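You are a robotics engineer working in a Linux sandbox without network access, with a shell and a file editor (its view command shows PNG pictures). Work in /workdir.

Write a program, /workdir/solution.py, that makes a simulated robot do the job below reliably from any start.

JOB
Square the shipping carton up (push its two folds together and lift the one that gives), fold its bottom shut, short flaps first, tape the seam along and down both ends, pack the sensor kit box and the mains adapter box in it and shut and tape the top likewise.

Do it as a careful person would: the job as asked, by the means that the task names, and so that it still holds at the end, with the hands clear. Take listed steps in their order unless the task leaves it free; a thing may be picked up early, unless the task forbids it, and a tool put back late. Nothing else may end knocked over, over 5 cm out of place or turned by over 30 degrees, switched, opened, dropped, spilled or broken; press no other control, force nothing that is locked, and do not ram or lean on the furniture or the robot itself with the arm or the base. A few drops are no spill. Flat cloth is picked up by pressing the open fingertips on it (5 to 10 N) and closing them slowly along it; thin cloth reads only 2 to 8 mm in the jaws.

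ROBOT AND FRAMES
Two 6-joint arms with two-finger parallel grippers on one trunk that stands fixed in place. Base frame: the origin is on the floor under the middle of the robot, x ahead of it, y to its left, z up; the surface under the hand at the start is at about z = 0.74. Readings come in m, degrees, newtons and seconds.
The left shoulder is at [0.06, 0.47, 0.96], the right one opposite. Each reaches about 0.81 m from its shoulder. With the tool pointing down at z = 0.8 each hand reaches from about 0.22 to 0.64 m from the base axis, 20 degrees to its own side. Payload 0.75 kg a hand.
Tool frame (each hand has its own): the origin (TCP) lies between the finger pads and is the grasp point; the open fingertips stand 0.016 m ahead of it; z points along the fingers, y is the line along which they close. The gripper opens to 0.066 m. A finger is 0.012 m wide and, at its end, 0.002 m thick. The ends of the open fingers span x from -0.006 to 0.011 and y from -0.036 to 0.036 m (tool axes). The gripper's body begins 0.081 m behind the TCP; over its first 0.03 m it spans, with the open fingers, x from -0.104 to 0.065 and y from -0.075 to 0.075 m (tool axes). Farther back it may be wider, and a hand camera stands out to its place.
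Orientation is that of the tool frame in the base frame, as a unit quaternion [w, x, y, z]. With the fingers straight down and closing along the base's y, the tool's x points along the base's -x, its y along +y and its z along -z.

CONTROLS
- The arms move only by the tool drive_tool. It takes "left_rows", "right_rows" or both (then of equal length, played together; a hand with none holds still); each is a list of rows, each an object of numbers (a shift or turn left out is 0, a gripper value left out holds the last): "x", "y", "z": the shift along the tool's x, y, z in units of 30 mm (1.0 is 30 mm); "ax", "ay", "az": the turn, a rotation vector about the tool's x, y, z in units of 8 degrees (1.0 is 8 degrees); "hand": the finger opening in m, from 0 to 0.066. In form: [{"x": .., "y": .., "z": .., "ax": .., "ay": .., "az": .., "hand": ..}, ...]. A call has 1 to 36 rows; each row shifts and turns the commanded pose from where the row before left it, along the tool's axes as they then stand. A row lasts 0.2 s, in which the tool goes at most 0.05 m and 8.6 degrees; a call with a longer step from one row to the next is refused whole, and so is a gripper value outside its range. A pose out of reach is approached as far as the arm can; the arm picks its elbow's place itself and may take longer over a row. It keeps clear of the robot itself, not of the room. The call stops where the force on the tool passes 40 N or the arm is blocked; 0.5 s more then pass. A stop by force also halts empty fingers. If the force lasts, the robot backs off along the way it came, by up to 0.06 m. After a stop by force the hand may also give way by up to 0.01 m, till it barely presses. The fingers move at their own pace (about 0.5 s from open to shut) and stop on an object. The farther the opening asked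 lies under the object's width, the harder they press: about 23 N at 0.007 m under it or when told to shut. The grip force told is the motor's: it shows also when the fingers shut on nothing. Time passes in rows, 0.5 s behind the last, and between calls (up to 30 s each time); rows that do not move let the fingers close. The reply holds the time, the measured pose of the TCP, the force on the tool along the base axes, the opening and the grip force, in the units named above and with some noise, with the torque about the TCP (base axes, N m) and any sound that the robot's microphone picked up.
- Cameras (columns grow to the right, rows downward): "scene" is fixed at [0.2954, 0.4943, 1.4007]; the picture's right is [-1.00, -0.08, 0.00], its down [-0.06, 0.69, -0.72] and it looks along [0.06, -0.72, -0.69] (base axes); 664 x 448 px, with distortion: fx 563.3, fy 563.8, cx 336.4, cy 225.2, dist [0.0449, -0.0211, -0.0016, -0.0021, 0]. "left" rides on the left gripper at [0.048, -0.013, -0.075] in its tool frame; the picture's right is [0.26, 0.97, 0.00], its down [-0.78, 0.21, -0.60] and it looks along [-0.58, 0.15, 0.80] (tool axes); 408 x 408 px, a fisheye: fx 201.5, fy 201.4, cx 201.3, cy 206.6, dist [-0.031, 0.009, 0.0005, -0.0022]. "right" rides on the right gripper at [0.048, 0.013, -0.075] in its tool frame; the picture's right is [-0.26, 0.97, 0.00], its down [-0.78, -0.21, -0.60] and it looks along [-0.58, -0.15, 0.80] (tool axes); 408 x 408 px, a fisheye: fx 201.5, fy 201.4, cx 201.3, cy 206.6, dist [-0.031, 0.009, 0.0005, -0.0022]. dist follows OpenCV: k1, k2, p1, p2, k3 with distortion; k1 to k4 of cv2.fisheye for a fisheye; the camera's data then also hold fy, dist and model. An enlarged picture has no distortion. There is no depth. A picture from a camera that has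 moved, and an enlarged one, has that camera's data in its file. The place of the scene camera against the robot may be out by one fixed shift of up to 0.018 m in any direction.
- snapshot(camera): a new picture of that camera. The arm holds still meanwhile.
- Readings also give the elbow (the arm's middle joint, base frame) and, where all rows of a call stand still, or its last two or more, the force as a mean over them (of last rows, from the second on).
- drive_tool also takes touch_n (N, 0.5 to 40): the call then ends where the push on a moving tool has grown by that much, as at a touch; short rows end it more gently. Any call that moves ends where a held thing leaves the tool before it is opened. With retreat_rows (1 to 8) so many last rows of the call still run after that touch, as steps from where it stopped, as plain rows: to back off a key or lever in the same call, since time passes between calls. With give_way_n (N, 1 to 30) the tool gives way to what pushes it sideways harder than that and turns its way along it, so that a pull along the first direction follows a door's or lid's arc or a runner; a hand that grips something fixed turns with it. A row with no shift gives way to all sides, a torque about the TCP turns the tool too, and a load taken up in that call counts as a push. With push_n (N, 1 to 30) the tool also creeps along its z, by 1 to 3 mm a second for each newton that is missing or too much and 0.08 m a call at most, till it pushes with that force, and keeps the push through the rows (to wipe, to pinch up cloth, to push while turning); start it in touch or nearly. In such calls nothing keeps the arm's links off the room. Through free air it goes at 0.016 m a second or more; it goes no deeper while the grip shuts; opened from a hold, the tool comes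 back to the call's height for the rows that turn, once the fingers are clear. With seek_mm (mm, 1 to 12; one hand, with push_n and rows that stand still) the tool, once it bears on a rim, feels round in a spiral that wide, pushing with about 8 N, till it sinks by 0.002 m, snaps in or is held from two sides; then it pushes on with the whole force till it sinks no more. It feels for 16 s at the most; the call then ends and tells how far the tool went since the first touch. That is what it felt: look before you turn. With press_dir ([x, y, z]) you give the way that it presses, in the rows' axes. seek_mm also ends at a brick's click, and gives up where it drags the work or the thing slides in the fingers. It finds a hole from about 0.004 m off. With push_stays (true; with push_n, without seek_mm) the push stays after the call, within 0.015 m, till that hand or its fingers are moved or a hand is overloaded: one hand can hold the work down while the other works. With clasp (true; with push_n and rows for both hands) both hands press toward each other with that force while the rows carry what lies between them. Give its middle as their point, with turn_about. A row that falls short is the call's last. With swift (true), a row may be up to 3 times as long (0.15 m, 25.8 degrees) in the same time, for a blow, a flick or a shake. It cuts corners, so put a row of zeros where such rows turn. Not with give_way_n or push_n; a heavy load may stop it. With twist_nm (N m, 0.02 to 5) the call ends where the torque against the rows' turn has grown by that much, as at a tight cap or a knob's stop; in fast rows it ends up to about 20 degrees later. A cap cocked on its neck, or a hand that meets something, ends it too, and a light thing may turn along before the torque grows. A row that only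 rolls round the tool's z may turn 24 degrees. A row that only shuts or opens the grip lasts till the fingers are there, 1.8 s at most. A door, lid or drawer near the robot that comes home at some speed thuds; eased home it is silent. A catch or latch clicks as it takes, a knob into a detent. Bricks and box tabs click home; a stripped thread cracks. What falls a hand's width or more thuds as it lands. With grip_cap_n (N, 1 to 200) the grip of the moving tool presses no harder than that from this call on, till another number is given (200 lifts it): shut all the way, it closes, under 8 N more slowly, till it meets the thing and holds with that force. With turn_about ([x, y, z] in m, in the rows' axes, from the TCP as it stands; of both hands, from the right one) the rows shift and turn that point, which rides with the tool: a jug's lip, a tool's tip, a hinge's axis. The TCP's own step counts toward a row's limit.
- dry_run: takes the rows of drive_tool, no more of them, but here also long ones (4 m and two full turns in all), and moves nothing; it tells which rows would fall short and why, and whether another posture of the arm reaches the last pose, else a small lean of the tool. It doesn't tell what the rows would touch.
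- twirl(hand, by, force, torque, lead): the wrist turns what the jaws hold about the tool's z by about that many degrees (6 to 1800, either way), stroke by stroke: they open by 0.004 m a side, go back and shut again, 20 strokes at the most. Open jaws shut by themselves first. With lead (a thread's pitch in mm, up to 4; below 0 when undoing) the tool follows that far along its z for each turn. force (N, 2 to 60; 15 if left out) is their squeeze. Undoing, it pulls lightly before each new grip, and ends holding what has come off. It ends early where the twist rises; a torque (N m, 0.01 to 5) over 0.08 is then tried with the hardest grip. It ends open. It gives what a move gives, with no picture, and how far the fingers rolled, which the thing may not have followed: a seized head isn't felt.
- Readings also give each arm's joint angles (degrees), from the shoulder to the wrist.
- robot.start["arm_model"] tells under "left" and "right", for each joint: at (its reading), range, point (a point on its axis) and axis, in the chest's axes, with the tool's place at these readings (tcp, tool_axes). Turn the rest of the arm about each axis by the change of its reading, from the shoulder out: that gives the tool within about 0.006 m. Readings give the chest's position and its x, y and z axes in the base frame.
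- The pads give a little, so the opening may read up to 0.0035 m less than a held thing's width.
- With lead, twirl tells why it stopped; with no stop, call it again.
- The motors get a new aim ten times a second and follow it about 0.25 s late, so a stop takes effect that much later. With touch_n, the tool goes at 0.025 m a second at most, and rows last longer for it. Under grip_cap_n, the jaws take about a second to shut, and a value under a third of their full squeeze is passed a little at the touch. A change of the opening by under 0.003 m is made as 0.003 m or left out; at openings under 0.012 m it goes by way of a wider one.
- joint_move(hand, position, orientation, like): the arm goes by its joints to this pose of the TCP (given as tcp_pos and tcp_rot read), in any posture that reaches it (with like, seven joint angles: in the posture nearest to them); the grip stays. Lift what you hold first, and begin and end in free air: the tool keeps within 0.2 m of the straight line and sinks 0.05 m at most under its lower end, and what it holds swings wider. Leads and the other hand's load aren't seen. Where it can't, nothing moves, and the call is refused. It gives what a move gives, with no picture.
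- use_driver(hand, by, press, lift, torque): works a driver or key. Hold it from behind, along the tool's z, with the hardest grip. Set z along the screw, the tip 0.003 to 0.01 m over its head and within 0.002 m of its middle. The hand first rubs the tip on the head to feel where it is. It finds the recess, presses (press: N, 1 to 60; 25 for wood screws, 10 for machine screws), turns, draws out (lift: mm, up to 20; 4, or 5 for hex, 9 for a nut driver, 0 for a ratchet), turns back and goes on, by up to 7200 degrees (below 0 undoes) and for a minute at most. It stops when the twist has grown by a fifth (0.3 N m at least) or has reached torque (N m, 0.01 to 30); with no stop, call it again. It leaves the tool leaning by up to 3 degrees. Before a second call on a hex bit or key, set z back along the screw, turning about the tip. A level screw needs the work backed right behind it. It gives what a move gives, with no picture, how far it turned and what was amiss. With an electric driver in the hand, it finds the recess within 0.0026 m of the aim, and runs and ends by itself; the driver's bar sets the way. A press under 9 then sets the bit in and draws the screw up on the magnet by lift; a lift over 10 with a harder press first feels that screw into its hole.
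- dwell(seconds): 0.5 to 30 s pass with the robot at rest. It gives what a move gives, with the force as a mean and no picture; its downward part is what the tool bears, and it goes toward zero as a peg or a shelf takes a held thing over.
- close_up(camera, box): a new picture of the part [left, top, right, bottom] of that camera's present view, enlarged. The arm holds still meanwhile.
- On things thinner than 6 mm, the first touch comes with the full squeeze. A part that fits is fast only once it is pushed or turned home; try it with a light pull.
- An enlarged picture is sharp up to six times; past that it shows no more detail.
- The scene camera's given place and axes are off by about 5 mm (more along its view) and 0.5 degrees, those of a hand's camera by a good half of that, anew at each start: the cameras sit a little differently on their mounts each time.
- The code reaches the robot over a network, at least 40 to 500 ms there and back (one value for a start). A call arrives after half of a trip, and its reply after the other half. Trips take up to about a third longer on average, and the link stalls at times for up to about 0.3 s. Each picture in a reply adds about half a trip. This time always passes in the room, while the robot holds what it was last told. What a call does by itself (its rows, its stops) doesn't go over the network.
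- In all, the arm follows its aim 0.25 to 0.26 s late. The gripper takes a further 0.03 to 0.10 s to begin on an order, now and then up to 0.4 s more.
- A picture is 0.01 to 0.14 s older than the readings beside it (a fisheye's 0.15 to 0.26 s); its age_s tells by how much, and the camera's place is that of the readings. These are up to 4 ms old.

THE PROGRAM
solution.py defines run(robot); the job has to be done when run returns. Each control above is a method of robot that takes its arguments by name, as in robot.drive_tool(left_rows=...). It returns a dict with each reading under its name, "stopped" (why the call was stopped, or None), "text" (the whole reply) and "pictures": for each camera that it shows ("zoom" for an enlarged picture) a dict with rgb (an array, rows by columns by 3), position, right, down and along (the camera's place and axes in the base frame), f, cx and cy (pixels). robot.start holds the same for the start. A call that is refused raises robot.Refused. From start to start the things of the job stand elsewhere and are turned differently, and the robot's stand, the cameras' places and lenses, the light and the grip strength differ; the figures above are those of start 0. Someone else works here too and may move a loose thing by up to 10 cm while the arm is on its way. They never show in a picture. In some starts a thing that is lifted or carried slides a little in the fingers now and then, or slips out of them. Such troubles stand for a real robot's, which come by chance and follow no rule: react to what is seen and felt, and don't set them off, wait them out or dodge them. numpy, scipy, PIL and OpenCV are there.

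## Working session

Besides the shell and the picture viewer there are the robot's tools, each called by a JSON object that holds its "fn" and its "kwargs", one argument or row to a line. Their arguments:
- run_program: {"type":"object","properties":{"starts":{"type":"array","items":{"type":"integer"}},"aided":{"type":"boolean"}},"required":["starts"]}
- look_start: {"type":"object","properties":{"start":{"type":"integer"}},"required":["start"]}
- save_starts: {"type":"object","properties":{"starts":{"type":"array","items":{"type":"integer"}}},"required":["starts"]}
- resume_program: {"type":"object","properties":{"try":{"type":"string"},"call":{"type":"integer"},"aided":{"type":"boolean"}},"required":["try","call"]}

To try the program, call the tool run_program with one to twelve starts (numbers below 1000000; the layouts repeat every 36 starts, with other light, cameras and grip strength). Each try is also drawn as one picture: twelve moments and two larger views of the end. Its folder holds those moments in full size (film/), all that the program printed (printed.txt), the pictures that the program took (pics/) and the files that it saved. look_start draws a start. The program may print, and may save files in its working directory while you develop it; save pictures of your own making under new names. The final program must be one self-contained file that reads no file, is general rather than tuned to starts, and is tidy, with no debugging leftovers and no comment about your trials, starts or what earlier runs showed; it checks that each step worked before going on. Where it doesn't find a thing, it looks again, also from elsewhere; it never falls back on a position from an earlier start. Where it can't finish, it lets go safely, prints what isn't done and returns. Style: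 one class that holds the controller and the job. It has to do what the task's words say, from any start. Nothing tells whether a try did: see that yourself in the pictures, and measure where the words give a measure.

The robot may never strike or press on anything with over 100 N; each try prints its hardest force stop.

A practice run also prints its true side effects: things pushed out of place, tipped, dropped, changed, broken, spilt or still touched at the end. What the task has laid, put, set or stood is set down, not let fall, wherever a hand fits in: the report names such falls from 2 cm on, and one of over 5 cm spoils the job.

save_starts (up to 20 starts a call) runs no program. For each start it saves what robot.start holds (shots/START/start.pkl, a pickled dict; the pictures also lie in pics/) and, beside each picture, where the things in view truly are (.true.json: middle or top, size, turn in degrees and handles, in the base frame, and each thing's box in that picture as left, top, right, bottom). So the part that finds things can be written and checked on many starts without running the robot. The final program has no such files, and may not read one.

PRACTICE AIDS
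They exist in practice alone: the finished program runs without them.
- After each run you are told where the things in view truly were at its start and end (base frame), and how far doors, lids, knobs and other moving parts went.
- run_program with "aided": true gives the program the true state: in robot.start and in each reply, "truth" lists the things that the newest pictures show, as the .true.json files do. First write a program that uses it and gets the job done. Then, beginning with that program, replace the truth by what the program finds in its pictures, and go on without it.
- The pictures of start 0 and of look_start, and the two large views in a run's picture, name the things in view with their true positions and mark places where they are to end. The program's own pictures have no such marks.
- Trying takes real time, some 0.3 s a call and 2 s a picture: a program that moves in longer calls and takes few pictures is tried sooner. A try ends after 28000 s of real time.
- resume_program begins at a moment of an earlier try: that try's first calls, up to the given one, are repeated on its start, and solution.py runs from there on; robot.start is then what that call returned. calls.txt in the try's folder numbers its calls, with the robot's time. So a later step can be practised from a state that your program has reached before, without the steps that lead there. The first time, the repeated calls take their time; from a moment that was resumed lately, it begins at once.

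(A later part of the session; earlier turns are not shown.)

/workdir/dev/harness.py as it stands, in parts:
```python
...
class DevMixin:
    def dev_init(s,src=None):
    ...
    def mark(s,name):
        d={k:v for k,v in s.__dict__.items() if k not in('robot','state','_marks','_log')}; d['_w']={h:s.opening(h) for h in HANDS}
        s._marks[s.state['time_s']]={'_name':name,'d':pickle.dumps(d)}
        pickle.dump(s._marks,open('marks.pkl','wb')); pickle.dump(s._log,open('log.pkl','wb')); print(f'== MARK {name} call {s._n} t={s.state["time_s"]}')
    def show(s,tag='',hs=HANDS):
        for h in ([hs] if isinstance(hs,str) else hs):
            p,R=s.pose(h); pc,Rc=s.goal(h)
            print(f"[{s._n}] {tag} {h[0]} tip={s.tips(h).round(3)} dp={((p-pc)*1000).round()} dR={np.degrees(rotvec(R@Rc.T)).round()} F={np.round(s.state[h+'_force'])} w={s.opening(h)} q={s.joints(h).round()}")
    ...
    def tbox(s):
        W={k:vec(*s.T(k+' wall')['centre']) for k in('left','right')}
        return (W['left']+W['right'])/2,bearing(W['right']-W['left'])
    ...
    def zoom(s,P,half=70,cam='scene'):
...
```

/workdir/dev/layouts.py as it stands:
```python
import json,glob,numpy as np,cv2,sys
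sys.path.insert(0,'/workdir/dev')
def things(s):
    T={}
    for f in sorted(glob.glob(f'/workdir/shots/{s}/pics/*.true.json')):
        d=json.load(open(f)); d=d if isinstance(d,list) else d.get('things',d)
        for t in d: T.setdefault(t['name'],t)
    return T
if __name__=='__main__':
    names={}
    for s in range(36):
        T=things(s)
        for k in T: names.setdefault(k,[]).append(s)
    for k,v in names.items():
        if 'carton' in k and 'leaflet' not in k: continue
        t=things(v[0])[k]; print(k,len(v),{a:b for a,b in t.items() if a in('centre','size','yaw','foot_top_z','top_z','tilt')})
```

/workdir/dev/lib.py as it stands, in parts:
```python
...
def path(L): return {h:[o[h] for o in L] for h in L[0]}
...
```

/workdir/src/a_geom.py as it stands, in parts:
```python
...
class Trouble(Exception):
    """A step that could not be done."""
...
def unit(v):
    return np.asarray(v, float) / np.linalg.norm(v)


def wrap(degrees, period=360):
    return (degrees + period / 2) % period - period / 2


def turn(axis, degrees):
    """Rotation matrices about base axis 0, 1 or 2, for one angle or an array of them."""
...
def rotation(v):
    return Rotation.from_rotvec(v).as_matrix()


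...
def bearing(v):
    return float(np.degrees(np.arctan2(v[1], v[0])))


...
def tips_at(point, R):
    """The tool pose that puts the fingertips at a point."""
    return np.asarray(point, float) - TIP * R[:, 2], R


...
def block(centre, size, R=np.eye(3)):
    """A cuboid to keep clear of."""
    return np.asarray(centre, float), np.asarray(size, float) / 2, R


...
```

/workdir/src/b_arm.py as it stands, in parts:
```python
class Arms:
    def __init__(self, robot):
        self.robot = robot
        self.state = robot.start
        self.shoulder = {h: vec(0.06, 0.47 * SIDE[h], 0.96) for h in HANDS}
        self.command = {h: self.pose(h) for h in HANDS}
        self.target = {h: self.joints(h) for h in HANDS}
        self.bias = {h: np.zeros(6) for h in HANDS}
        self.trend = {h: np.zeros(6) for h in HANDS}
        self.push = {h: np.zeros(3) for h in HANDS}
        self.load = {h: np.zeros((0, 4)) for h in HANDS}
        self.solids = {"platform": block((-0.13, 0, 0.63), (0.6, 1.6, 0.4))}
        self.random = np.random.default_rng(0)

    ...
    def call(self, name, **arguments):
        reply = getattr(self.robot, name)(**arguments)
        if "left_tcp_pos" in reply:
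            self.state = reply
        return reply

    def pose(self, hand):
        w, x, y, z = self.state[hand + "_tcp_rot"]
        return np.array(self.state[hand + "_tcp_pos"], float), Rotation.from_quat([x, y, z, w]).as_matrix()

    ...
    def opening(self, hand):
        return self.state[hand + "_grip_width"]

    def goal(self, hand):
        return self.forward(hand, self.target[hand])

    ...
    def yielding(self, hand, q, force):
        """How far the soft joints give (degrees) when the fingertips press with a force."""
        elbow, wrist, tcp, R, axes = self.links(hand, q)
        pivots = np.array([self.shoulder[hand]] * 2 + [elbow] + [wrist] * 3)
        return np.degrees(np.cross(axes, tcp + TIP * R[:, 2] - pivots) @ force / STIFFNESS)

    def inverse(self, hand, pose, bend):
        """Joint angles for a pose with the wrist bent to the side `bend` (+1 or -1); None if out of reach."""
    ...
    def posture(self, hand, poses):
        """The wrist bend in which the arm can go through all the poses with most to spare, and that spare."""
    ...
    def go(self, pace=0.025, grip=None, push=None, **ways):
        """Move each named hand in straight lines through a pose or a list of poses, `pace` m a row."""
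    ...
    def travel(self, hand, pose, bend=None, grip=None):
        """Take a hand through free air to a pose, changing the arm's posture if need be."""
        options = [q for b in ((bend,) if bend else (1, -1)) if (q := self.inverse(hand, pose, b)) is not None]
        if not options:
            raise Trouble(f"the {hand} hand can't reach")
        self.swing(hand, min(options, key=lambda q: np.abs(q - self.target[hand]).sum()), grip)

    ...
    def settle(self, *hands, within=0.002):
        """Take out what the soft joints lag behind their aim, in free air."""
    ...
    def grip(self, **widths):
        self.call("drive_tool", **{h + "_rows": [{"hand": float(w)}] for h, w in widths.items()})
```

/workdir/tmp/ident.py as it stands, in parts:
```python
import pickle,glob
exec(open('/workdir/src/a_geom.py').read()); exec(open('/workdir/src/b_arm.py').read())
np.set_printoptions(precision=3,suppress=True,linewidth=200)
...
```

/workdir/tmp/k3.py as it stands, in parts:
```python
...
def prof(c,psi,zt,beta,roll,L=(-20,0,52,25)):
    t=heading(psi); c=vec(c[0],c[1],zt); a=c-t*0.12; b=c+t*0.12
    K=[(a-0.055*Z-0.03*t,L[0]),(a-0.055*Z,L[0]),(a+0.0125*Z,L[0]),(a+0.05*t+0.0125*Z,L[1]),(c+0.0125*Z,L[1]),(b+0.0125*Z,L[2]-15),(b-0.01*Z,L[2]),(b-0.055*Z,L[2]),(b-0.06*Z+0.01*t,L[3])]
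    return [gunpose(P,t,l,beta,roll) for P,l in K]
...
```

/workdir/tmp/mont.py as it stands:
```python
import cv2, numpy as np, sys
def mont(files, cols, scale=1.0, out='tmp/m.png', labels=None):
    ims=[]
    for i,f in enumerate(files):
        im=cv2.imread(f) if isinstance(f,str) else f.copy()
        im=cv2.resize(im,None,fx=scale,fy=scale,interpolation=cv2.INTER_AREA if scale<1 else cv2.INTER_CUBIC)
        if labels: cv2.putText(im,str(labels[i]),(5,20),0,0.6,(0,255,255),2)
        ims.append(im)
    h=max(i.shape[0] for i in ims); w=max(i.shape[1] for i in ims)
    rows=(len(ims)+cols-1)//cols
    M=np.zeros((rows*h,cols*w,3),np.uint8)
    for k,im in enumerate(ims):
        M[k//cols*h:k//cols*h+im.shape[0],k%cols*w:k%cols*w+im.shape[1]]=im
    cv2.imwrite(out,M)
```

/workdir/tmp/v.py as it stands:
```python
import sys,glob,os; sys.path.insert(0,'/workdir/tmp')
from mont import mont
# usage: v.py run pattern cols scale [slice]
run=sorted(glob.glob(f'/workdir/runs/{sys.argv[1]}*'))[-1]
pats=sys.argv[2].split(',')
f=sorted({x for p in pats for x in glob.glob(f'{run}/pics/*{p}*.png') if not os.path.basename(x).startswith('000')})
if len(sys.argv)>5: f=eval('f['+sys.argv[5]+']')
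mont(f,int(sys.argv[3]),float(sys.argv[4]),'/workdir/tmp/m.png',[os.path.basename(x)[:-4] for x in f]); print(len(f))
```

```bash
cd /workdir; python3 - <<'EOF'
s=open('src/b_arm.py').read()
s=s.replace('''        self.load = {h: np.zeros((0, 4)) for h in HANDS}
''','''        self.load = {h: np.zeros((0, 4)) for h in HANDS}
        self.working_point = {h: TIP * Z for h in HANDS}
''')
s=s.replace('''"""How far the soft joints give (degrees) when the fingertips press with a force."""''','''"""How far the soft joints give (degrees) when the hand's working point presses with a force."""''')
s=s.replace("np.cross(axes, tcp + TIP * R[:, 2] - pivots)","np.cross(axes, tcp + R @ self.working_point[hand] - pivots)")
open('src/b_arm.py','w').write(s)
EOF
cat > src/d_job.py <<'EOF'
# The carton: half the distances between its hinges, their heights over the walls' middle, and a flap's depth.
LONG, WIDE, LOW_HINGE, HIGH_HINGE, FLAP, BOARD = 0.106, 0.0715, 0.0465, 0.0505, 0.075, 0.0035
# The tape gun, from the middle of its handle: x towards the roller, z along the roller's axle.
GRASP, ROLLER, ROLLER_RADIUS = vec(0.038, 0, -0.003), vec(0.234, -0.033, 0), 0.0125
GUN_BALLS = np.array([(-0.045, 0, 0, 0.022), (-0.005, 0, 0, 0.022), (0.123, 0.025, 0, 0.062),
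                      (0.19, -0.02, 0, 0.033), (0.228, -0.028, 0, 0.028)])


class Job(Arms):
    def spot(self, along=0.0, across=0.0, up=0.0):
        """A point of the carton: along its seam to the left, across it to the near side, and up from its middle."""
        return self.carton[0] + self.carton[1] @ vec(along, across, up)

    def on_flap(self, out, angle, radius, off=0.0):
        """A point over the upper flap on the wall that faces `out`, folded in by `angle`, and the way to push it."""
        long = abs(out @ self.carton[1][:, 1]) > 0.7
        hinge = self.spot(up=HIGH_HINGE if long else LOW_HINGE) + out * (WIDE if long else LONG)
        a = np.radians(angle)
        face = out * np.cos(a) + Z * np.sin(a)
        return hinge + (Z * np.cos(a) - out * np.sin(a)) * radius + face * off, -face

    def place_carton(self, centre, yaw, height=FLAP):
        self.carton = np.asarray(centre, float), turn(2, yaw)
        top = centre[2] + HIGH_HINGE + height
        self.solids["carton"] = block((*centre[:2], (top + TABLE) / 2), (0.218, 0.155, top - TABLE), self.carton[1])

    def approach(self, ways, grip=None):
        """Bring hands to the first poses of their ways, in postures that reach the rest."""
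        for h, way in ways.items():
            bend = self.posture(h, way)[0]
            if bend is None:
                raise Trouble(f"the {h} hand can't reach")
            self.travel(h, way[0], bend, grip)
        self.settle(*ways)

    def shift(self, pace=0.025, grip=None, **moves):
        """Move hands by vectors, ending any push."""
        self.go(pace, grip, {h: np.zeros(3) for h in moves},
                **{h: (self.goal(h)[0] + move, self.goal(h)[1]) for h, move in moves.items()})

    def fold_long_flaps(self):
        t, w = self.carton[1].T[:2]
        out = {"left": -w, "right": w}
        tool = {"left": aim(bearing(-t) - 30, 45), "right": aim(bearing(-w) + 10, 60)}
        angles = (0, 20, 40, 60, 80, 93)
        ways = {}
        for h in HANDS:
            stages = [(0, 0.035)] + [(a, 0.007) for a in angles]
            ways[h] = [tips_at(self.on_flap(out[h], a, 0.056, off)[0] + t * (0.025 + SIDE[h] * 0.012 * a / 90), tool[h])
                       for a, off in stages]
        self.approach(ways, grip=0)
        for k, a in enumerate(angles):
            self.go(0.01, push={h: 5 * self.on_flap(out[h], a, 0)[1] for h in HANDS},
                    **{h: ways[h][k + 1] for h in HANDS})
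        self.note("long flaps down")
        self.go(0.012, push={h: np.zeros(3) for h in HANDS},
                **{h: [ways[h][-3], (ways[h][-4][0] + out[h] * 0.03 + Z * 0.05, tool[h])] for h in HANDS})

    def take_gun(self):
        handle, G = self.find_gun()
        for skew in (0, 4, -4, 8, -8, 11, -11):
            tool = turn(2, skew) @ G @ aim(0, 90, 180)
            way = [(handle + G @ GRASP + Z * up, tool) for up in (0.09, 0, 0.17)]
            if self.posture("right", way)[1] > 1.5:
                break
        self.approach({"right": way}, grip=0.06)
        self.go(0.012, right=way[1])
        self.settle("right")
        self.grip(right=0)
        self.gun_home = way[1]
        self.gun_in_hand = -aim(0, 90, 180).T @ GRASP, aim(0, 90, 180).T
        p, R = self.gun_in_hand
        self.load["right"] = np.c_[p + GUN_BALLS[:, :3] @ R.T, GUN_BALLS[:, 3]]
        self.working_point["right"] = p + R @ ROLLER
        del self.solids["gun"]
        self.go(0.01, right=way[2])

    def roller_at(self, along, up, lean, across=0.0):
        """The right hand's pose with the roller's axle at a place over the seam and the handle leaning ahead."""
        t, w = self.carton[1].T[:2]
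        G = rotation(w * np.radians(lean)) @ np.column_stack([-Z, -t, w])
        tool = G @ self.gun_in_hand[1].T
        return self.spot(along, across, up) - tool @ self.working_point["right"], tool
EOF
cat > dev/aid.py <<'EOF'
class Aid:
    def note(s,tag): s.fl(tag); s.show(tag)
    def see_carton(s,height=FLAP):
        s.call('snapshot',camera='scene'); c,y=s.tbox(); s.place_carton(c,y+180,height)
    def find_gun(s):
        g=s.T('red tape gun'); G=turn(2,g['yaw']); H=vec(*g['handles'][0])
        s.solids['gun']=block(g['centre'],g['size'],G); return H,G
    def true_roller(s):
        s.call('snapshot',camera='scene'); g=s.T('red tape gun'); H=vec(*g['handles'][0]); p,R=s.pose('right'); G=R@s.gun_in_hand[1]
        a=G@unit((0.0933,0.0172,0)); b=unit(vec(*g['centre'])-H); G2=rotation(np.cross(a,b))@G
        r=H+G2@ROLLER; nom=p+R@s.working_point['right']
        print('   roller true',((r-s.carton[0])@s.carton[1]*1000).round(),'read',((nom-s.carton[0])@s.carton[1]*1000).round(),'drot',np.degrees(np.cross(a,b)@G).round(1),'yaw',g['yaw'],'tilt',g['tilt'],'F',np.round(vec(*s.state['right_force'])@s.carton[1]),'w',s.opening('right'))
        return r,G2
EOF
cat > solution.py <<'EOF'
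for f in ('src/a_geom','src/b_arm','src/d_job','dev/harness','dev/aid'): exec(open(f'/workdir/{f}.py').read())
class D(Aid,DevMixin,Job): pass
def run(robot):
    d=D(robot); d.dev_init('037'); d.see_carton(); t,w=d.carton[1].T[:2]
    n={'left':t,'right':-t}
    d.go(0.01,**{h:tips_at(d.spot(SIDE[h]*0.104,-0.035,0.0465-0.024),d.goal(h)[1]) for h in HANDS}); d.grip(left=0.004,right=0.004); d.note('pinch')
    c0,R0=d.carton; c1=vec(0.40,-0.13,c0[2]); dy=wrap(125-bearing(t))
    ways={h:[(c0+(c1-c0)*f+turn(2,dy*f)@(d.goal(h)[0]-c0),turn(2,dy*f)@d.goal(h)[1]) for f in np.linspace(0.1,1,10)] for h in HANDS}
    d.go(0.012,push={h:0*Z for h in HANDS},**ways); d.note('turned')
    d.grip(left=0.066,right=0.066); d.see_carton(); t,w=d.carton[1].T[:2]
    d.go(**{h:[(d.goal(h)[0]+Z*0.07+t*SIDE[h]*0.02,d.goal(h)[1]),(d.goal(h)[0]+Z*0.13+t*SIDE[h]*0.08,d.goal(h)[1])] for h in HANDS}); d.fl(); d.mark('turned')
    d.see_carton(); d.find_gun()
    d.fold_long_flaps(); d.fl(); d.mark('tent')
    d.see_carton(0.055); t,w=d.carton[1].T[:2]
    d.travel('left',tips_at(d.spot(0.1,-0.03,0.2),aim(bearing(-t),50)))
    d.take_gun(); d.true_roller(); d.mark('gun')
    RL=aim(bearing(-t),50)
    L=[tips_at(d.spot(0.01,0,u),RL) for u in (0.13,0.09,0.052)]
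    d.approach({'left':L},grip=0.06); d.go(0.01,left=L[1]); d.go(0.008,left=L[2],push={'left':-14*Z}); d.note('held'); d.see_carton(0.005)
    W=[d.roller_at(-0.16,0.0,-20),d.roller_at(-0.12,0.065,-20),d.roller_at(0.12,0.065,35),d.roller_at(0.12,0,52)]
    d.approach({'right':W}); d.true_roller(); d.zoom(d.spot(-0.1,0,0.08),130); d.call('snapshot',camera='left'); d.mark('ready')
EOF
python3 - <<'EOF'
s=open('/workdir/dev/offline.py').read(); print(s)
EOF
```

```text
# dry check of solution.py with a perfectly tracking stand-in: offline.py RUN MARK  |  offline.py start N
import sys,glob,pickle,os,numpy as np
from scipy.spatial.transform import Rotation
os.makedirs('/tmp/off',exist_ok=True); os.chdir('/tmp/off')
G={'__name__':'sol'}; exec(open('/workdir/solution.py').read(),G)
Arms=G.get('Arms') or G['Packer']; HANDS=G['HANDS']
S0=pickle.load(open('/workdir/shots/0/start.pkl','rb'))
class Fake:
    Refused=RuntimeError
    def __init__(s):
        s.start=S0; s.a=Arms.__new__(Arms); s.a.shoulder={h:np.array([0.06,0.47*G['SIDE'][h],0.96]) for h in HANDS}
        if sys.argv[1]=='start':
            sys.path.insert(0,'/workdir/dev'); import layouts
            st=pickle.load(open(f'/workdir/shots/{sys.argv[2]}/start.pkl','rb')); s.t=0; s.truth=list(layouts.things(int(sys.argv[2])).values())
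            s.q={h:np.array(st[h+'_joint angles'])[[0,1,3,4,5,6]] for h in HANDS}; s.cmd={h:s.a.forward(h,s.q[h]) for h in HANDS}; s.w={h:0.066 for h in HANDS}
        else:
            M=pickle.load(open(glob.glob(f'/workdir/runs/{sys.argv[1]}*/marks.pkl')[0],'rb')); s.t=[k for k in M if M[k]['_name']==sys.argv[2]][-1]
            d=pickle.loads(M[s.t]['d']); s.q=dict(d['target']); s.cmd=dict(d['command']); s.truth=list(d['_truth'].values()); s.w=d.get('_w',{h:0.0 for h in HANDS})
        s.start=s.reply()
    def reply(s):
        r={'time_s':s.t,'stopped':None,'text':'','truth':s.truth,'pictures':{**S0['pictures'],'zoom':S0['pictures']['scene']}}
        for h in HANDS:
            p,R=s.cmd[h]; x,y,z,w=Rotation.from_matrix(R).as_quat()
            r.update({h+'_tcp_pos':list(p),h+'_tcp_rot':[w,x,y,z],h+'_force':[0,0,0],h+'_wrist_torque':[0,0,0],h+'_grip_width':s.w[h],h+'_gripper_force':0,h+'_joint angles':list(np.insert(s.q[h],2,0))})
        return r
    def drive_tool(s,**k):
        for h in HANDS:
            for row in k.get(h+'_rows',[]):
                p,R=s.cmd[h]; g=lambda *n:np.array([row.get(i,0) for i in n])
                assert np.linalg.norm(g('x','y','z'))*0.03<=0.05 and np.linalg.norm(g('ax','ay','az'))*8<=8.6
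                s.cmd[h]=p+R@g('x','y','z')*0.03,R@Rotation.from_rotvec(np.radians(g('ax','ay','az')*8)).as_matrix(); s.w[h]=row.get('hand',s.w[h])
                o=[q for b in(1,-1) if (q:=s.a.inverse(h,s.cmd[h],b)) is not None]
                if o: s.q[h]=min(o,key=lambda q:np.abs(q-s.q[h]).sum())
        s.t+=0.5+0.2*max(len(k.get(h+'_rows',[])) for h in HANDS); return s.reply()
    def __getattr__(s,n): return lambda **k:s.reply()
G['OFFLINE']=True
G['run'](Fake())
```

```bash
cd /workdir; python3 - <<'EOF'
s=open('dev/aid.py').read()
s=s.replace("s.call('snapshot',camera='scene'); c,y=s.tbox(); s.place_carton(c,y+180,height)",
"""s.call('snapshot',camera='scene'); c,y=s.tbox()
        if 'OFFLINE' in globals() and hasattr(s,'carton'): c,y=s.carton[0],bearing(s.carton[1][:,0])-180
        s.place_carton(c,y+180,height)""")
s=s.replace("g=s.T('red tape gun'); G=turn(2,g['yaw'])","g=s._truth.get('red tape gun') or {'centre':[0.526,-0.412,0.769],'size':[0.307,0.125,0.058],'yaw':-12,'handles':[[0.4312,-0.4094,0.769]]}; s._truth['red tape gun']=g; G=turn(2,g['yaw'])")
open('dev/aid.py','w').write(s)
s=open('solution.py').read()
s=s.replace("d.note('turned')","d.note('turned'); d.place_carton(c1,125)")
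open('solution.py','w').write(s)
EOF
python3 dev/offline.py 037 down 2>&1 | grep -v 'wall' | tail -22
```

```text
restored down 170.9 170.9
[78] pinch l tip=[0.426 0.036 0.889] dp=[ 1. -0.  1.] dR=[-0.  0.  0.] F=[0 0 0] w=0.004 q=[52. 33. 75. -7. 54. 45.]
[78] pinch r tip=[ 0.384 -0.17   0.89 ] dp=[-0. -2.  1.] dR=[-0. -0. -0.] F=[0 0 0] w=0.004 q=[ 48.  12. 108. -16.  46.  71.]
[80] turned l tip=[ 0.369 -0.029  0.899] dp=[-0. -4. 11.] dR=[-1. -1.  0.] F=[0 0 0] w=0.004 q=[ 65.  48.  46. -20.  81. 104.]
[80] turned r tip=[ 0.493 -0.194  0.893] dp=[5. 1. 4.] dR=[ 0. -1. -0.] F=[0 0 0] w=0.004 q=[ 29.  23.  90.  12.  50. -12.]
== MARK turned call 84 t=177.99999999999997
[99] long flaps down l tip=[ 0.387 -0.086  0.895] dp=[ -4.   5. -25.] dR=[ 2.  1. -0.] F=[0 0 0] w=0.0 q=[ 52.  39.  70.  37.  40. -55.]
[99] long flaps down r tip=[ 0.376 -0.135  0.907] dp=[ -3.  -6. -13.] dR=[-2.  2. -0.] F=[0 0 0] w=0.0 q=[ 47.   8. 112.  -2.  32.   4.]
== MARK tent call 101 t=201.6
   roller true [-441.    0.  -97.] read [-440.   -1.   77.] drot [-0.   0.2 -0.2] yaw -12.0 tilt 0 F [0. 0. 0.] w 0.0
== MARK gun call 116 t=224.70000000000002
[122] held l tip=[ 0.385 -0.106  0.867] dp=[ -8.  14. -50.] dR=[6. 3. 1.] F=[0 0 0] w=0.06 q=[62. 45. 60. -7. 42. 11.]
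[122] held r tip=[ 0.469 -0.417  0.923] dp=[ 0. -0.  3.] dR=[ 0. -0. -0.] F=[0 0 0] w=0.0 q=[   7.   14.   96.   -0.   70. -161.]
   roller true [-268.  -34. -261.] read [-159.    0.    6.] drot [-8.3 45.1 33.9] yaw -12.0 tilt 0 F [0. 0. 0.] w 0.0
== MARK ready call 131 t=241.10000000000005
```

{"fn": "resume_program", "kwargs": {
  "try": "037_start9",
  "call": 77,
  "aided": true
}}

```text
start 9: the program ran to its end; ended at 262 s after 48 calls; force stops 0; side effects: pk carton back bottom is still touched; pk carton front bottom is still touched; pk gun is still touched; picture: runs/040_start9/film.png
truly, at the start (base frame, m): sensor kit box middle [0.631, 0.087, 0.76], turned 86.0 degrees; shipping carton inside top [0.406, -0.058, 0.818], turned -90.0 degrees; mains adapter box middle [0.5, 0.184, 0.76], turned 149.0 degrees; shipping carton back bottom flap middle [0.36, -0.208, 0.751], turned to 0.0 degrees (shut 90.0, open 0.0); shipping carton left bottom flap middle [0.366, -0.028, 0.748], turned to 0.0 degrees (shut 90.0, open 0.0); shipping carton front bottom flap middle [0.361, -0.058, 0.742], turned to 0.0 degrees (shut 90.0, open 0.0); blue patch lead middle [0.363, 0.322, 0.743]; shipping carton right bottom flap middle [0.364, -0.238, 0.744], turned to -0.0 degrees (shut 90.0, open 0.0); shipping carton back wall middle [0.449, -0.209, 0.751], turned to 178.0 degrees (shut 90.0, open 0.0); shipping carton left wall middle [0.45, -0.029, 0.748], turned to 2.0 degrees (shut 90.0, open 0.0); blue patch plug middle [0.472, 0.298, 0.746], turned -90.0 degrees; shipping carton right wall middle [0.449, -0.239, 0.744], turned to 2.0 degrees (shut 90.0, open 0.0); blue patch plug middle [0.472, 0.346, 0.746], turned -90.0 degrees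; shipping carton left top flap middle [0.535, -0.029, 0.748], turned to 0.0 degrees (shut 90.0, open 0.0); shipping carton back top flap middle [0.538, -0.209, 0.751], turned to 0.0 degrees (shut 90.0, open 0.0); shipping carton front top flap middle [0.539, -0.059, 0.742], turned to 0.0 degrees (shut 90.0, open 0.0)
truly, at the end (base frame, m): shipping carton middle [0.339, -0.166, 0.866], turned -53.0 degrees; sensor kit box middle [0.646, 0.088, 0.76], turned 95.0 degrees; shipping carton inside top [0.401, -0.12, 0.911], turned -53.0 degrees; mains adapter box middle [0.523, 0.164, 0.76], turned 153.0 degrees; shipping carton back bottom flap middle [0.429, -0.093, 0.917], turned to 90.7 degrees (shut 90.0, open 0.0); shipping carton left bottom flap middle [0.359, -0.062, 0.905], turned to 102.7 degrees (shut 90.0, open 0.0); shipping carton front bottom flap middle [0.37, -0.143, 0.917], turned to 90.8 degrees (shut 90.0, open 0.0); red tape gun middle [0.579, -0.312, 0.981], turned 67.0 degrees; shipping carton back wall middle [0.46, -0.07, 0.866], turned to 88.3 degrees (shut 90.0, open 0.0); shipping carton right bottom flap middle [0.44, -0.174, 0.905], turned to 102.7 degrees (shut 90.0, open 0.0); shipping carton left wall middle [0.336, -0.033, 0.866], turned to 91.6 degrees (shut 90.0, open 0.0); shipping carton right wall middle [0.464, -0.204, 0.866], turned to 91.6 degrees (shut 90.0, open 0.0); shipping carton front top flap middle [0.34, -0.165, 0.778], turned to 1.3 degrees (shut 90.0, open 0.0); shipping carton right top flap middle [0.463, -0.203, 0.781], turned to 0.4 degrees (shut 90.0, open 0.0); carton leaflet middle [0.808, -0.044, 0.873], turned -84.0 degrees; blue patch plug middle [0.472, 0.298, 0.746], turned -90.0 degrees
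truly, parts that move: shipping carton back bottom flap turns from 90 (shut) to 0 (open) degrees: 0 at the start, 0 to 90.7 on the way, 90.7 at the end; shipping carton left bottom flap turns from 90 (shut) to 0 (open) degrees: 0 at the start, 0 to 172 on the way, 102.7 at the end; shipping carton front bottom flap turns from 90 (shut) to 0 (open) degrees: 0 at the start, 0 to 90.8 on the way, 90.8 at the end; shipping carton right bottom flap turns from 90 (shut) to 0 (open) degrees: -0 at the start, -0 to 172 on the way, 102.7 at the end; shipping carton back wall turns from 90 (shut) to 0 (open) degrees: 178 at the start, 86.9 to 178 on the way, 88.3 at the end; shipping carton left wall turns from 90 (shut) to 0 (open) degrees: 2 at the start, 2 to 93.1 on the way, 91.6 at the end; shipping carton right wall turns from 90 (shut) to 0 (open) degrees: 2 at the start, 2 to 93.1 on the way, 91.6 at the end; shipping carton left top flap turns from 90 (shut) to 0 (open) degrees: 0 at the start, 0 to 0 on the way, 0 at the end
restored down 170.9 172.8
[81] pinch wall 89 bot L172 R172 F1 B0 top L0 R0 F-0 B1 c=[ 0.372 -0.061  0.868] yaw=-101 tilt=90
[81] pinch l tip=[0.416 0.031 0.881] dp=[-9. -5. -8.] dR=[ 1.  1. -1.] F=[-2. -1.  2.] w=0.0072 q=[53. 33. 75. -7. 54. 45.]
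[81] pinch r tip=[ 0.379 -0.167  0.88 ] dp=[-5.  1. -8.] dR=[-1.  1.  0.] F=[2. 6. 0.] w=0.0078 q=[ 49.  13. 108. -16.  45.  71.]
[83] turned wall 93 bot L172 R172 F1 B0 top L0 R0 F-0 B1 c=[ 0.405 -0.122  0.873] yaw=-58 tilt=88
[83] turned l tip=[ 0.367 -0.025  0.887] dp=[-2. -0. -1.] dR=[ 0.  0. -0.] F=[-4.  9. -2.] w=0.0072 q=[ 65.  48.  47. -19.  81. 103.]
[83] turned r tip=[ 0.484 -0.192  0.884] dp=[-4.  3. -5.] dR=[-1.  1.  0.] F=[-6. -1. -1.] w=0.0076 q=[ 29.  23.  91.  12.  50. -11.]
[87]  wall 91 bot L103 R103 F1 B0 top L0 R0 F0 B1 c=[ 0.405 -0.12   0.866] yaw=-58 tilt=90
== MARK turned call 87 t=186.1
[100] long flaps down wall 92 bot L103 R103 F91 B90 top L0 R0 F-4 B6 c=[ 0.405 -0.112  0.866] yaw=-53 tilt=90
[100] long flaps down l tip=[ 0.41  -0.073  0.927] dp=[11.  7.  6.] dR=[-1. -1.  2.] F=[ 4. -2.  8.] w=0.0 q=[ 49.  37.  69.  40.  42. -61.]
[100] long flaps down r tip=[ 0.38  -0.112  0.923] dp=[-6.  5.  2.] dR=[ 1. -0.  1.] F=[-3. -1. 16.] w=0.0 q=[ 50.   9. 109.  -6.  32.  12.]
[102]  wall 92 bot L103 R103 F49 B47 top L0 R0 F1 B1 c=[ 0.4   -0.118  0.866] yaw=-53 tilt=90
== MARK tent call 102 t=216.7
   roller true [-438.   26.   -5.] read [-447.   24.   61.] drot [-3.8 20.6  2. ] yaw -11.0 tilt 23 F [-0. -1. -8.] w 0.0217
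== MARK gun call 111 t=238.2
[117] held wall 92 bot L103 R103 F91 B91 top L0 R0 F1 B0 c=[ 0.4   -0.118  0.866] yaw=-53 tilt=90
[117] held l tip=[ 0.396 -0.106  0.927] dp=[2. 3. 9.] dR=[ 0. -0.  0.] F=[ 2. -1. 22.] w=0.0595 q=[62. 39. 62. -9. 39. 14.]
[117] held r tip=[ 0.465 -0.416  0.915] dp=[-3.  0. -5.] dR=[ 0.  1. -0.] F=[ 2.  0. -7.] w=0.0217 q=[   7.   14.   96.    0.   70. -161.]
   roller true [-175.  -83.    8.] read [-161.   -0.   -0.] drot [-4.7 25.8  2.3] yaw 67.0 tilt 116 F [-0. -1. -8.] w 0.0217
== MARK ready call 125 t=259.8
```

```bash
cd /workdir; cat > tmp/k4.py <<'EOF'
import sys; sys.path.insert(0,'/workdir/tmp'); sys.path.insert(0,'/workdir/dev')
from k3 import *
import layouts
Gs=[]
for s in range(36):
    T=layouts.things(s)
    if 'red tape gun' in T: g=T['red tape gun']; Gs.append((s,vec(*g['handles'][0]),g['yaw']))
print(len(Gs),[(s,H[:2].tolist(),y) for s,H,y in Gs][:40])
for beta in (50,55,60):
    out=[]
    for s,H,yaw in Gs:
        G=turn(2,yaw); res='--'
        for skew in (0,3,-3,6,-6,9,-9):
            tool=turn(2,skew)@G@aim(0,beta,180)
            way=[(H+G@vec(0.038,0,-0.003)+Z*u,tool) for u in (0.06,0.04,0.02,0)]
            b,sp=d.posture('right',way)
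            if sp>1.5: q=d.inverse('right',way[-1],b); res=f'{skew}:{q[3]:.0f},{q[4]:.0f},{q[5]:.0f}'; break
        out.append(res)
    print(beta,' '.join(out))
for beta in (48,52,56):
  for c in ((0.38,-0.1),(0.40,-0.13),(0.42,-0.15),(0.44,-0.15)):
    s=f'{beta} {str(c):14}'
    for psi in (115,120,125,130,135,140,145,150):
        r=[d.posture('right',prof(c,psi,zt,beta,180)) for zt in (0.917,0.845)]
        s+=f'{psi}:'+'/'.join('--' if b is None else f'{"+" if b>0 else "-"}{sp:.0f}' for b,sp in r).ljust(8)
    print(s)
EOF
python3 tmp/k4.py
```

```text
8 [(0, [0.418, -0.535], 17.0), (1, [0.393, -0.496], 22.0), (15, [0.359, -0.518], 16.0), (20, [0.365, -0.52], -7.0), (21, [0.321, -0.527], 13.0), (24, [0.351, -0.37], 15.0), (32, [0.359, -0.454], -1.0), (34, [0.318, -0.519], -2.0)]
50 0:123,26,26 0:129,29,18 0:136,32,11 3:170,30,3 0:139,36,5 -3:-167,31,-3 -3:-167,32,-3 0:166,38,1
55 0:111,20,39 0:120,22,29 0:130,24,20 9:154,21,11 0:135,28,12 -6:-157,22,-9 -6:-158,23,-8 0:165,28,3
60 0:90,16,62 0:104,16,47 0:118,17,34 -- 0:128,20,22 -- -- 6:147,19,13
48 (0.38, -0.1)  115:--/--   120:--/--   125:--/+10  130:+23/+19 135:+30/+20 140:+33/+19 145:+32/+19 150:+31/+17 
48 (0.4, -0.13)  115:--/--   120:--/+11  125:+23/+19 130:+30/+19 135:+33/+19 140:+32/+19 145:+31/+17 150:+30/+16 
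48 (0.42, -0.15) 115:--/+7   120:+20/+16 125:+28/+19 130:+33/+20 135:+32/+19 140:+31/+18 145:+30/+17 150:+26/+15 
48 (0.44, -0.15) 115:--/+6   120:+19/+16 125:+28/+20 130:+33/+20 135:+33/+19 140:+31/+18 145:+28/+17 150:--/+15  
52 (0.38, -0.1)  115:--/--   120:--/--   125:+17/+13 130:+26/+13 135:+27/+13 140:+27/+13 145:+26/+13 150:+25/+11 
52 (0.4, -0.13)  115:--/--   120:+18/+13 125:+26/+13 130:+27/+13 135:+27/+13 140:+26/+12 145:+25/+11 150:+24/+10 
52 (0.42, -0.15) 115:+12/+11 120:+23/+13 125:+27/+13 130:+27/+13 135:+26/+12 140:+25/+12 145:+24/+11 150:+23/+9  
52 (0.44, -0.15) 115:--/+10  120:+23/+14 125:+27/+14 130:+27/+14 135:+26/+13 140:+25/+11 145:+24/+10 150:+22/+9  
56 (0.38, -0.1)  115:--/--   120:--/+5   125:+21/+7  130:+21/+7  135:+21/+7  140:+20/+7  145:+20/+6  150:+19/+5  
56 (0.4, -0.13)  115:--/+5   120:+20/+7  125:+21/+7  130:+21/+7  135:+20/+7  140:+20/+6  145:+19/+5  150:+17/+4  
56 (0.42, -0.15) 115:+18/+6  120:+21/+7  125:+21/+7  130:+21/+7  135:+20/+6  140:+19/+5  145:+18/+5  150:+17/+3  
56 (0.44, -0.15) 115:+17/+7  120:+21/+7  125:+21/+7  130:+21/+7  135:+20/+7  140:+19/+5  145:+17/+4  150:+16/+3  
```

```bash
cd /workdir; python3 - <<'EOF'
s=open('src/d_job.py').read()
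s=s.replace("aim(0, 90, 180)","GUN_TOOL").replace("GUN_BALLS = np","GUN_TOOL = aim(0, 51, 180)\nGUN_BALLS = np")
s=s.replace("for up in (0.09, 0, 0.17)]","for up in (0.07, 0, 0.1)]").replace("(0, 4, -4, 8, -8, 11, -11)","(0, 3, -3, 6, -6, 9, -9)")
open('src/d_job.py','w').write(s)
EOF
cat > solution.py <<'EOF'
for f in ('src/a_geom','src/b_arm','src/d_job','dev/harness','dev/aid'): exec(open(f'/workdir/{f}.py').read())
class D(Aid,DevMixin,Job): pass
def run(robot):
    d=D(robot); d.dev_init('040'); d.find_gun()
    d.see_carton(0.055); t,w=d.carton[1].T[:2]
    d.travel('left',tips_at(d.spot(0.1,-0.03,0.2),aim(bearing(-t),50)))
    d.take_gun(); d.true_roller(); d.show('gun','right'); d.zoom(d.pose('right')[0],90); d.mark('gun')
    RL=aim(bearing(-t),50)
    L=[tips_at(d.spot(0.01,0,u),RL) for u in (0.13,0.09,0.052)]
    d.approach({'left':L},grip=0.06); d.go(0.01,left=L[1]); d.go(0.008,left=L[2],push={'left':-12*Z}); d.note('held'); d.see_carton(0.005)
    W=[d.roller_at(-0.16,0.0,-20),d.roller_at(-0.12,0.065,-20),d.roller_at(0.12,0.065,35),d.roller_at(0.12,0,52)]
    d.approach({'right':W}); d.true_roller(); d.zoom(d.spot(-0.1,0,0.08),130); d.call('snapshot',camera='left'); d.mark('ready')
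EOF
python3 dev/offline.py 040 tent 2>&1 | grep -v 'wall' | tail -8
```

```text
restored tent 216.7 216.7
   roller true [-446.  -17.  -97.] read [-447.  -21.   11.] drot [-0.1  0.8 -0.1] yaw -12.0 tilt 0 F [0. 0. 0.] w 0.0
[116] gun r tip=[ 0.483 -0.418  0.859] dp=[4. 1. 5.] dR=[ 0. -1. -0.] F=[0 0 0] w=0.0 q=[ 16.   8. 131. -74.  18. -85.]
== MARK gun call 117 t=235.4
[125] held l tip=[ 0.392 -0.098  0.869] dp=[ -7.  13. -48.] dR=[5. 3. 0.] F=[0 0 0] w=0.06 q=[60. 44. 63. -2. 40.  3.]
[125] held r tip=[ 0.483 -0.418  0.859] dp=[4. 1. 5.] dR=[ 0. -1. -0.] F=[0 0 0] w=0.0 q=[ 16.   8. 131. -74.  18. -85.]
   roller true [-270.  -44. -258.] read [-161.   -3.   -2.] drot [-8.7 47.2 30.8] yaw -12.0 tilt 0 F [0. 0. 0.] w 0.0
== MARK ready call 134 t=252.00000000000006
```

{"fn": "resume_program", "kwargs": {
  "try": "040_start9",
  "call": 102,
  "aided": true
}}

```text
start 9: the program ran to its end; ended at 260 s after 25 calls; force stops 0; side effects: pk carton back bottom is still touched; pk carton front bottom is still touched; pk gun is still touched; picture: runs/041_start9/film.png
truly, at the start (base frame, m): sensor kit box middle [0.631, 0.087, 0.76], turned 86.0 degrees; shipping carton inside top [0.406, -0.058, 0.818], turned -90.0 degrees; mains adapter box middle [0.5, 0.184, 0.76], turned 149.0 degrees; shipping carton back bottom flap middle [0.36, -0.208, 0.751], turned to 0.0 degrees (shut 90.0, open 0.0); shipping carton left bottom flap middle [0.366, -0.028, 0.748], turned to 0.0 degrees (shut 90.0, open 0.0); shipping carton front bottom flap middle [0.361, -0.058, 0.742], turned to 0.0 degrees (shut 90.0, open 0.0); blue patch lead middle [0.363, 0.322, 0.743]; shipping carton right bottom flap middle [0.364, -0.238, 0.744],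 turned to -0.0 degrees (shut 90.0, open 0.0); shipping carton back wall middle [0.449, -0.209, 0.751], turned to 178.0 degrees (shut 90.0, open 0.0); shipping carton left wall middle [0.45, -0.029, 0.748], turned to 2.0 degrees (shut 90.0, open 0.0); blue patch plug middle [0.472, 0.298, 0.746], turned -90.0 degrees; shipping carton right wall middle [0.449, -0.239, 0.744], turned to 2.0 degrees (shut 90.0, open 0.0); blue patch plug middle [0.472, 0.346, 0.746], turned -90.0 degrees; shipping carton left top flap middle [0.535, -0.029, 0.748], turned to 0.0 degrees (shut 90.0, open 0.0); shipping carton back top flap middle [0.538, -0.209, 0.751], turned to 0.0 degrees (shut 90.0, open 0.0); shipping carton front top flap middle [0.539, -0.059, 0.742], turned to 0.0 degrees (shut 90.0, open 0.0)
truly, at the end (base frame, m): shipping carton middle [0.34, -0.166, 0.866], turned -53.0 degrees; sensor kit box middle [0.646, 0.088, 0.76], turned 95.0 degrees; shipping carton inside top [0.401, -0.12, 0.911], turned -53.0 degrees; mains adapter box middle [0.523, 0.164, 0.76], turned 153.0 degrees; shipping carton back bottom flap middle [0.43, -0.093, 0.917], turned to 90.7 degrees (shut 90.0, open 0.0); shipping carton left bottom flap middle [0.359, -0.061, 0.905], turned to 102.7 degrees (shut 90.0, open 0.0); shipping carton front bottom flap middle [0.371, -0.143, 0.917], turned to 90.8 degrees (shut 90.0, open 0.0); red tape gun middle [0.559, -0.323, 0.989], turned 122.0 degrees; shipping carton back wall middle [0.46, -0.07, 0.866], turned to 88.3 degrees (shut 90.0, open 0.0); shipping carton right bottom flap middle [0.441, -0.174, 0.905], turned to 102.7 degrees (shut 90.0, open 0.0); shipping carton left wall middle [0.336, -0.032, 0.866], turned to 91.7 degrees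 (shut 90.0, open 0.0); shipping carton right wall middle [0.464, -0.203, 0.866], turned to 91.7 degrees (shut 90.0, open 0.0); shipping carton front top flap middle [0.341, -0.165, 0.778], turned to 0.8 degrees (shut 90.0, open 0.0); shipping carton right top flap middle [0.464, -0.203, 0.781], turned to 0.4 degrees (shut 90.0, open 0.0); carton leaflet middle [0.808, -0.044, 0.873], turned -84.0 degrees; blue patch plug middle [0.472, 0.298, 0.746], turned -90.0 degrees
truly, parts that move: shipping carton back bottom flap turns from 90 (shut) to 0 (open) degrees: 0 at the start, 0 to 90.7 on the way, 90.7 at the end; shipping carton left bottom flap turns from 90 (shut) to 0 (open) degrees: 0 at the start, 0 to 172 on the way, 102.7 at the end; shipping carton front bottom flap turns from 90 (shut) to 0 (open) degrees: 0 at the start, 0 to 90.8 on the way, 90.8 at the end; shipping carton right bottom flap turns from 90 (shut) to 0 (open) degrees: -0 at the start, -0 to 172 on the way, 102.7 at the end; shipping carton back wall turns from 90 (shut) to 0 (open) degrees: 178 at the start, 86.9 to 178 on the way, 88.3 at the end; shipping carton left wall turns from 90 (shut) to 0 (open) degrees: 2 at the start, 2 to 93.1 on the way, 91.7 at the end; shipping carton right wall turns from 90 (shut) to 0 (open) degrees: 2 at the start, 2 to 93.1 on the way, 91.7 at the end; shipping carton left top flap turns from 90 (shut) to 0 (open) degrees: 0 at the start, 0 to 0 on the way, 0 at the end
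restored tent 216.7 217.2
   roller true [-449.   30.  -12.] read [-450.   26.   -8.] drot [-0.2  1.2  0.1] yaw -12.0 tilt 3 F [-1. -0. -7.] w 0.0217
[110] gun r tip=[ 0.475 -0.421  0.846] dp=[-3. -2. -7.] dR=[-0.  1. -0.] F=[ 1. -0. -7.] w=0.0217 q=[ 16.   9. 132. -74.  18. -85.]
== MARK gun call 111 t=234.2
[119] held wall 92 bot L103 R103 F91 B91 top L0 R0 F1 B1 c=[ 0.4   -0.118  0.866] yaw=-53 tilt=90
[119] held l tip=[ 0.396 -0.107  0.927] dp=[2. 3. 9.] dR=[-0. -0.  0.] F=[ 2. -3. 20.] w=0.0593 q=[62. 39. 63. -9. 38. 14.]
[119] held r tip=[ 0.476 -0.421  0.849] dp=[-1. -2. -4.] dR=[-0.  1. -1.] F=[ 1.  0. -6.] w=0.0217 q=[ 15.   9. 131. -74.  18. -85.]
   roller true [-167.   -8.    5.] read [-163.   -1.   -1.] drot [-0.3  1.8  0.7] yaw 122.0 tilt 92 F [ 0. -2. -8.] w 0.0217
== MARK ready call 127 t=257.8
```

```bash
cd /workdir; python3 tmp/v.py 041 zoom,left 3 0.8
```

```text
3
```

View /workdir/tmp/m.png

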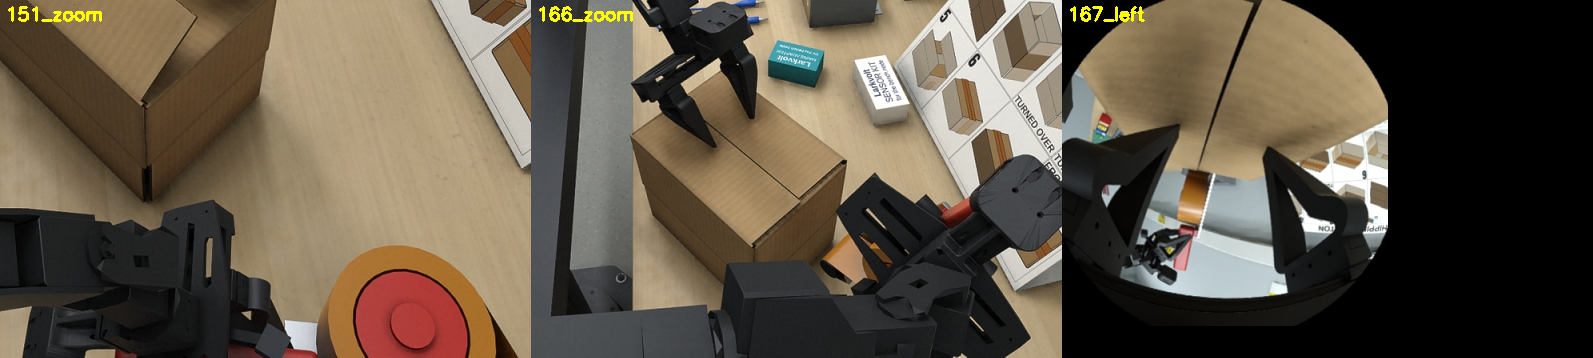

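```bash
cd /workdir; cat > solution.py <<'EOF'
for f in ('src/a_geom','src/b_arm','src/d_job','dev/harness','dev/aid'): exec(open(f'/workdir/{f}.py').read())
class D(Aid,DevMixin,Job): pass
def run(robot):
    d=D(robot); d.dev_init('041'); t,w=d.carton[1].T[:2]
    def to(s,u,lean,f,pace=0.006):
        d.go(pace,right=d.roller_at(s+0.004,u-0.006,lean,0.007),push={'right':f[0]*t+f[1]*Z}); print(s,u,lean,f,end=''); d.true_roller()
    to(-0.135,0.002,-20,(0,0)); to(-0.1205,0.002,-20,(1,0)); to(-0.1205,0.002,-20,(4,0)); d.fl(); d.zoom(d.spot(-0.11,0,0.03),60)
    to(-0.1205,0.025,-20,(4,0)); to(-0.1205,0.05,-20,(4,0)); d.zoom(d.spot(-0.11,0,0.03),60); d.call('snapshot',camera='left')
    to(-0.117,0.061,-20,(3,-3)); to(-0.106,0.0645,-18,(1,-5)); to(-0.08,0.0645,-10,(1,-6)); d.fl(); d.zoom(d.spot(-0.11,0,0.03),60); d.call('snapshot',camera='left')
    to(-0.04,0.0645,0,(1,-6)); d.fl(); d.zoom(d.spot(-0.09,0,0.03),60); d.call('snapshot',camera='left'); d.mark('half')
    print([k for k in d._truth if 'tape' in k])
EOF
python3 dev/offline.py 041 ready 2>&1 | grep -v 'wall' | tail -2
```

```text
== MARK half call 152 t=271.70000000000005
['red tape gun']
```

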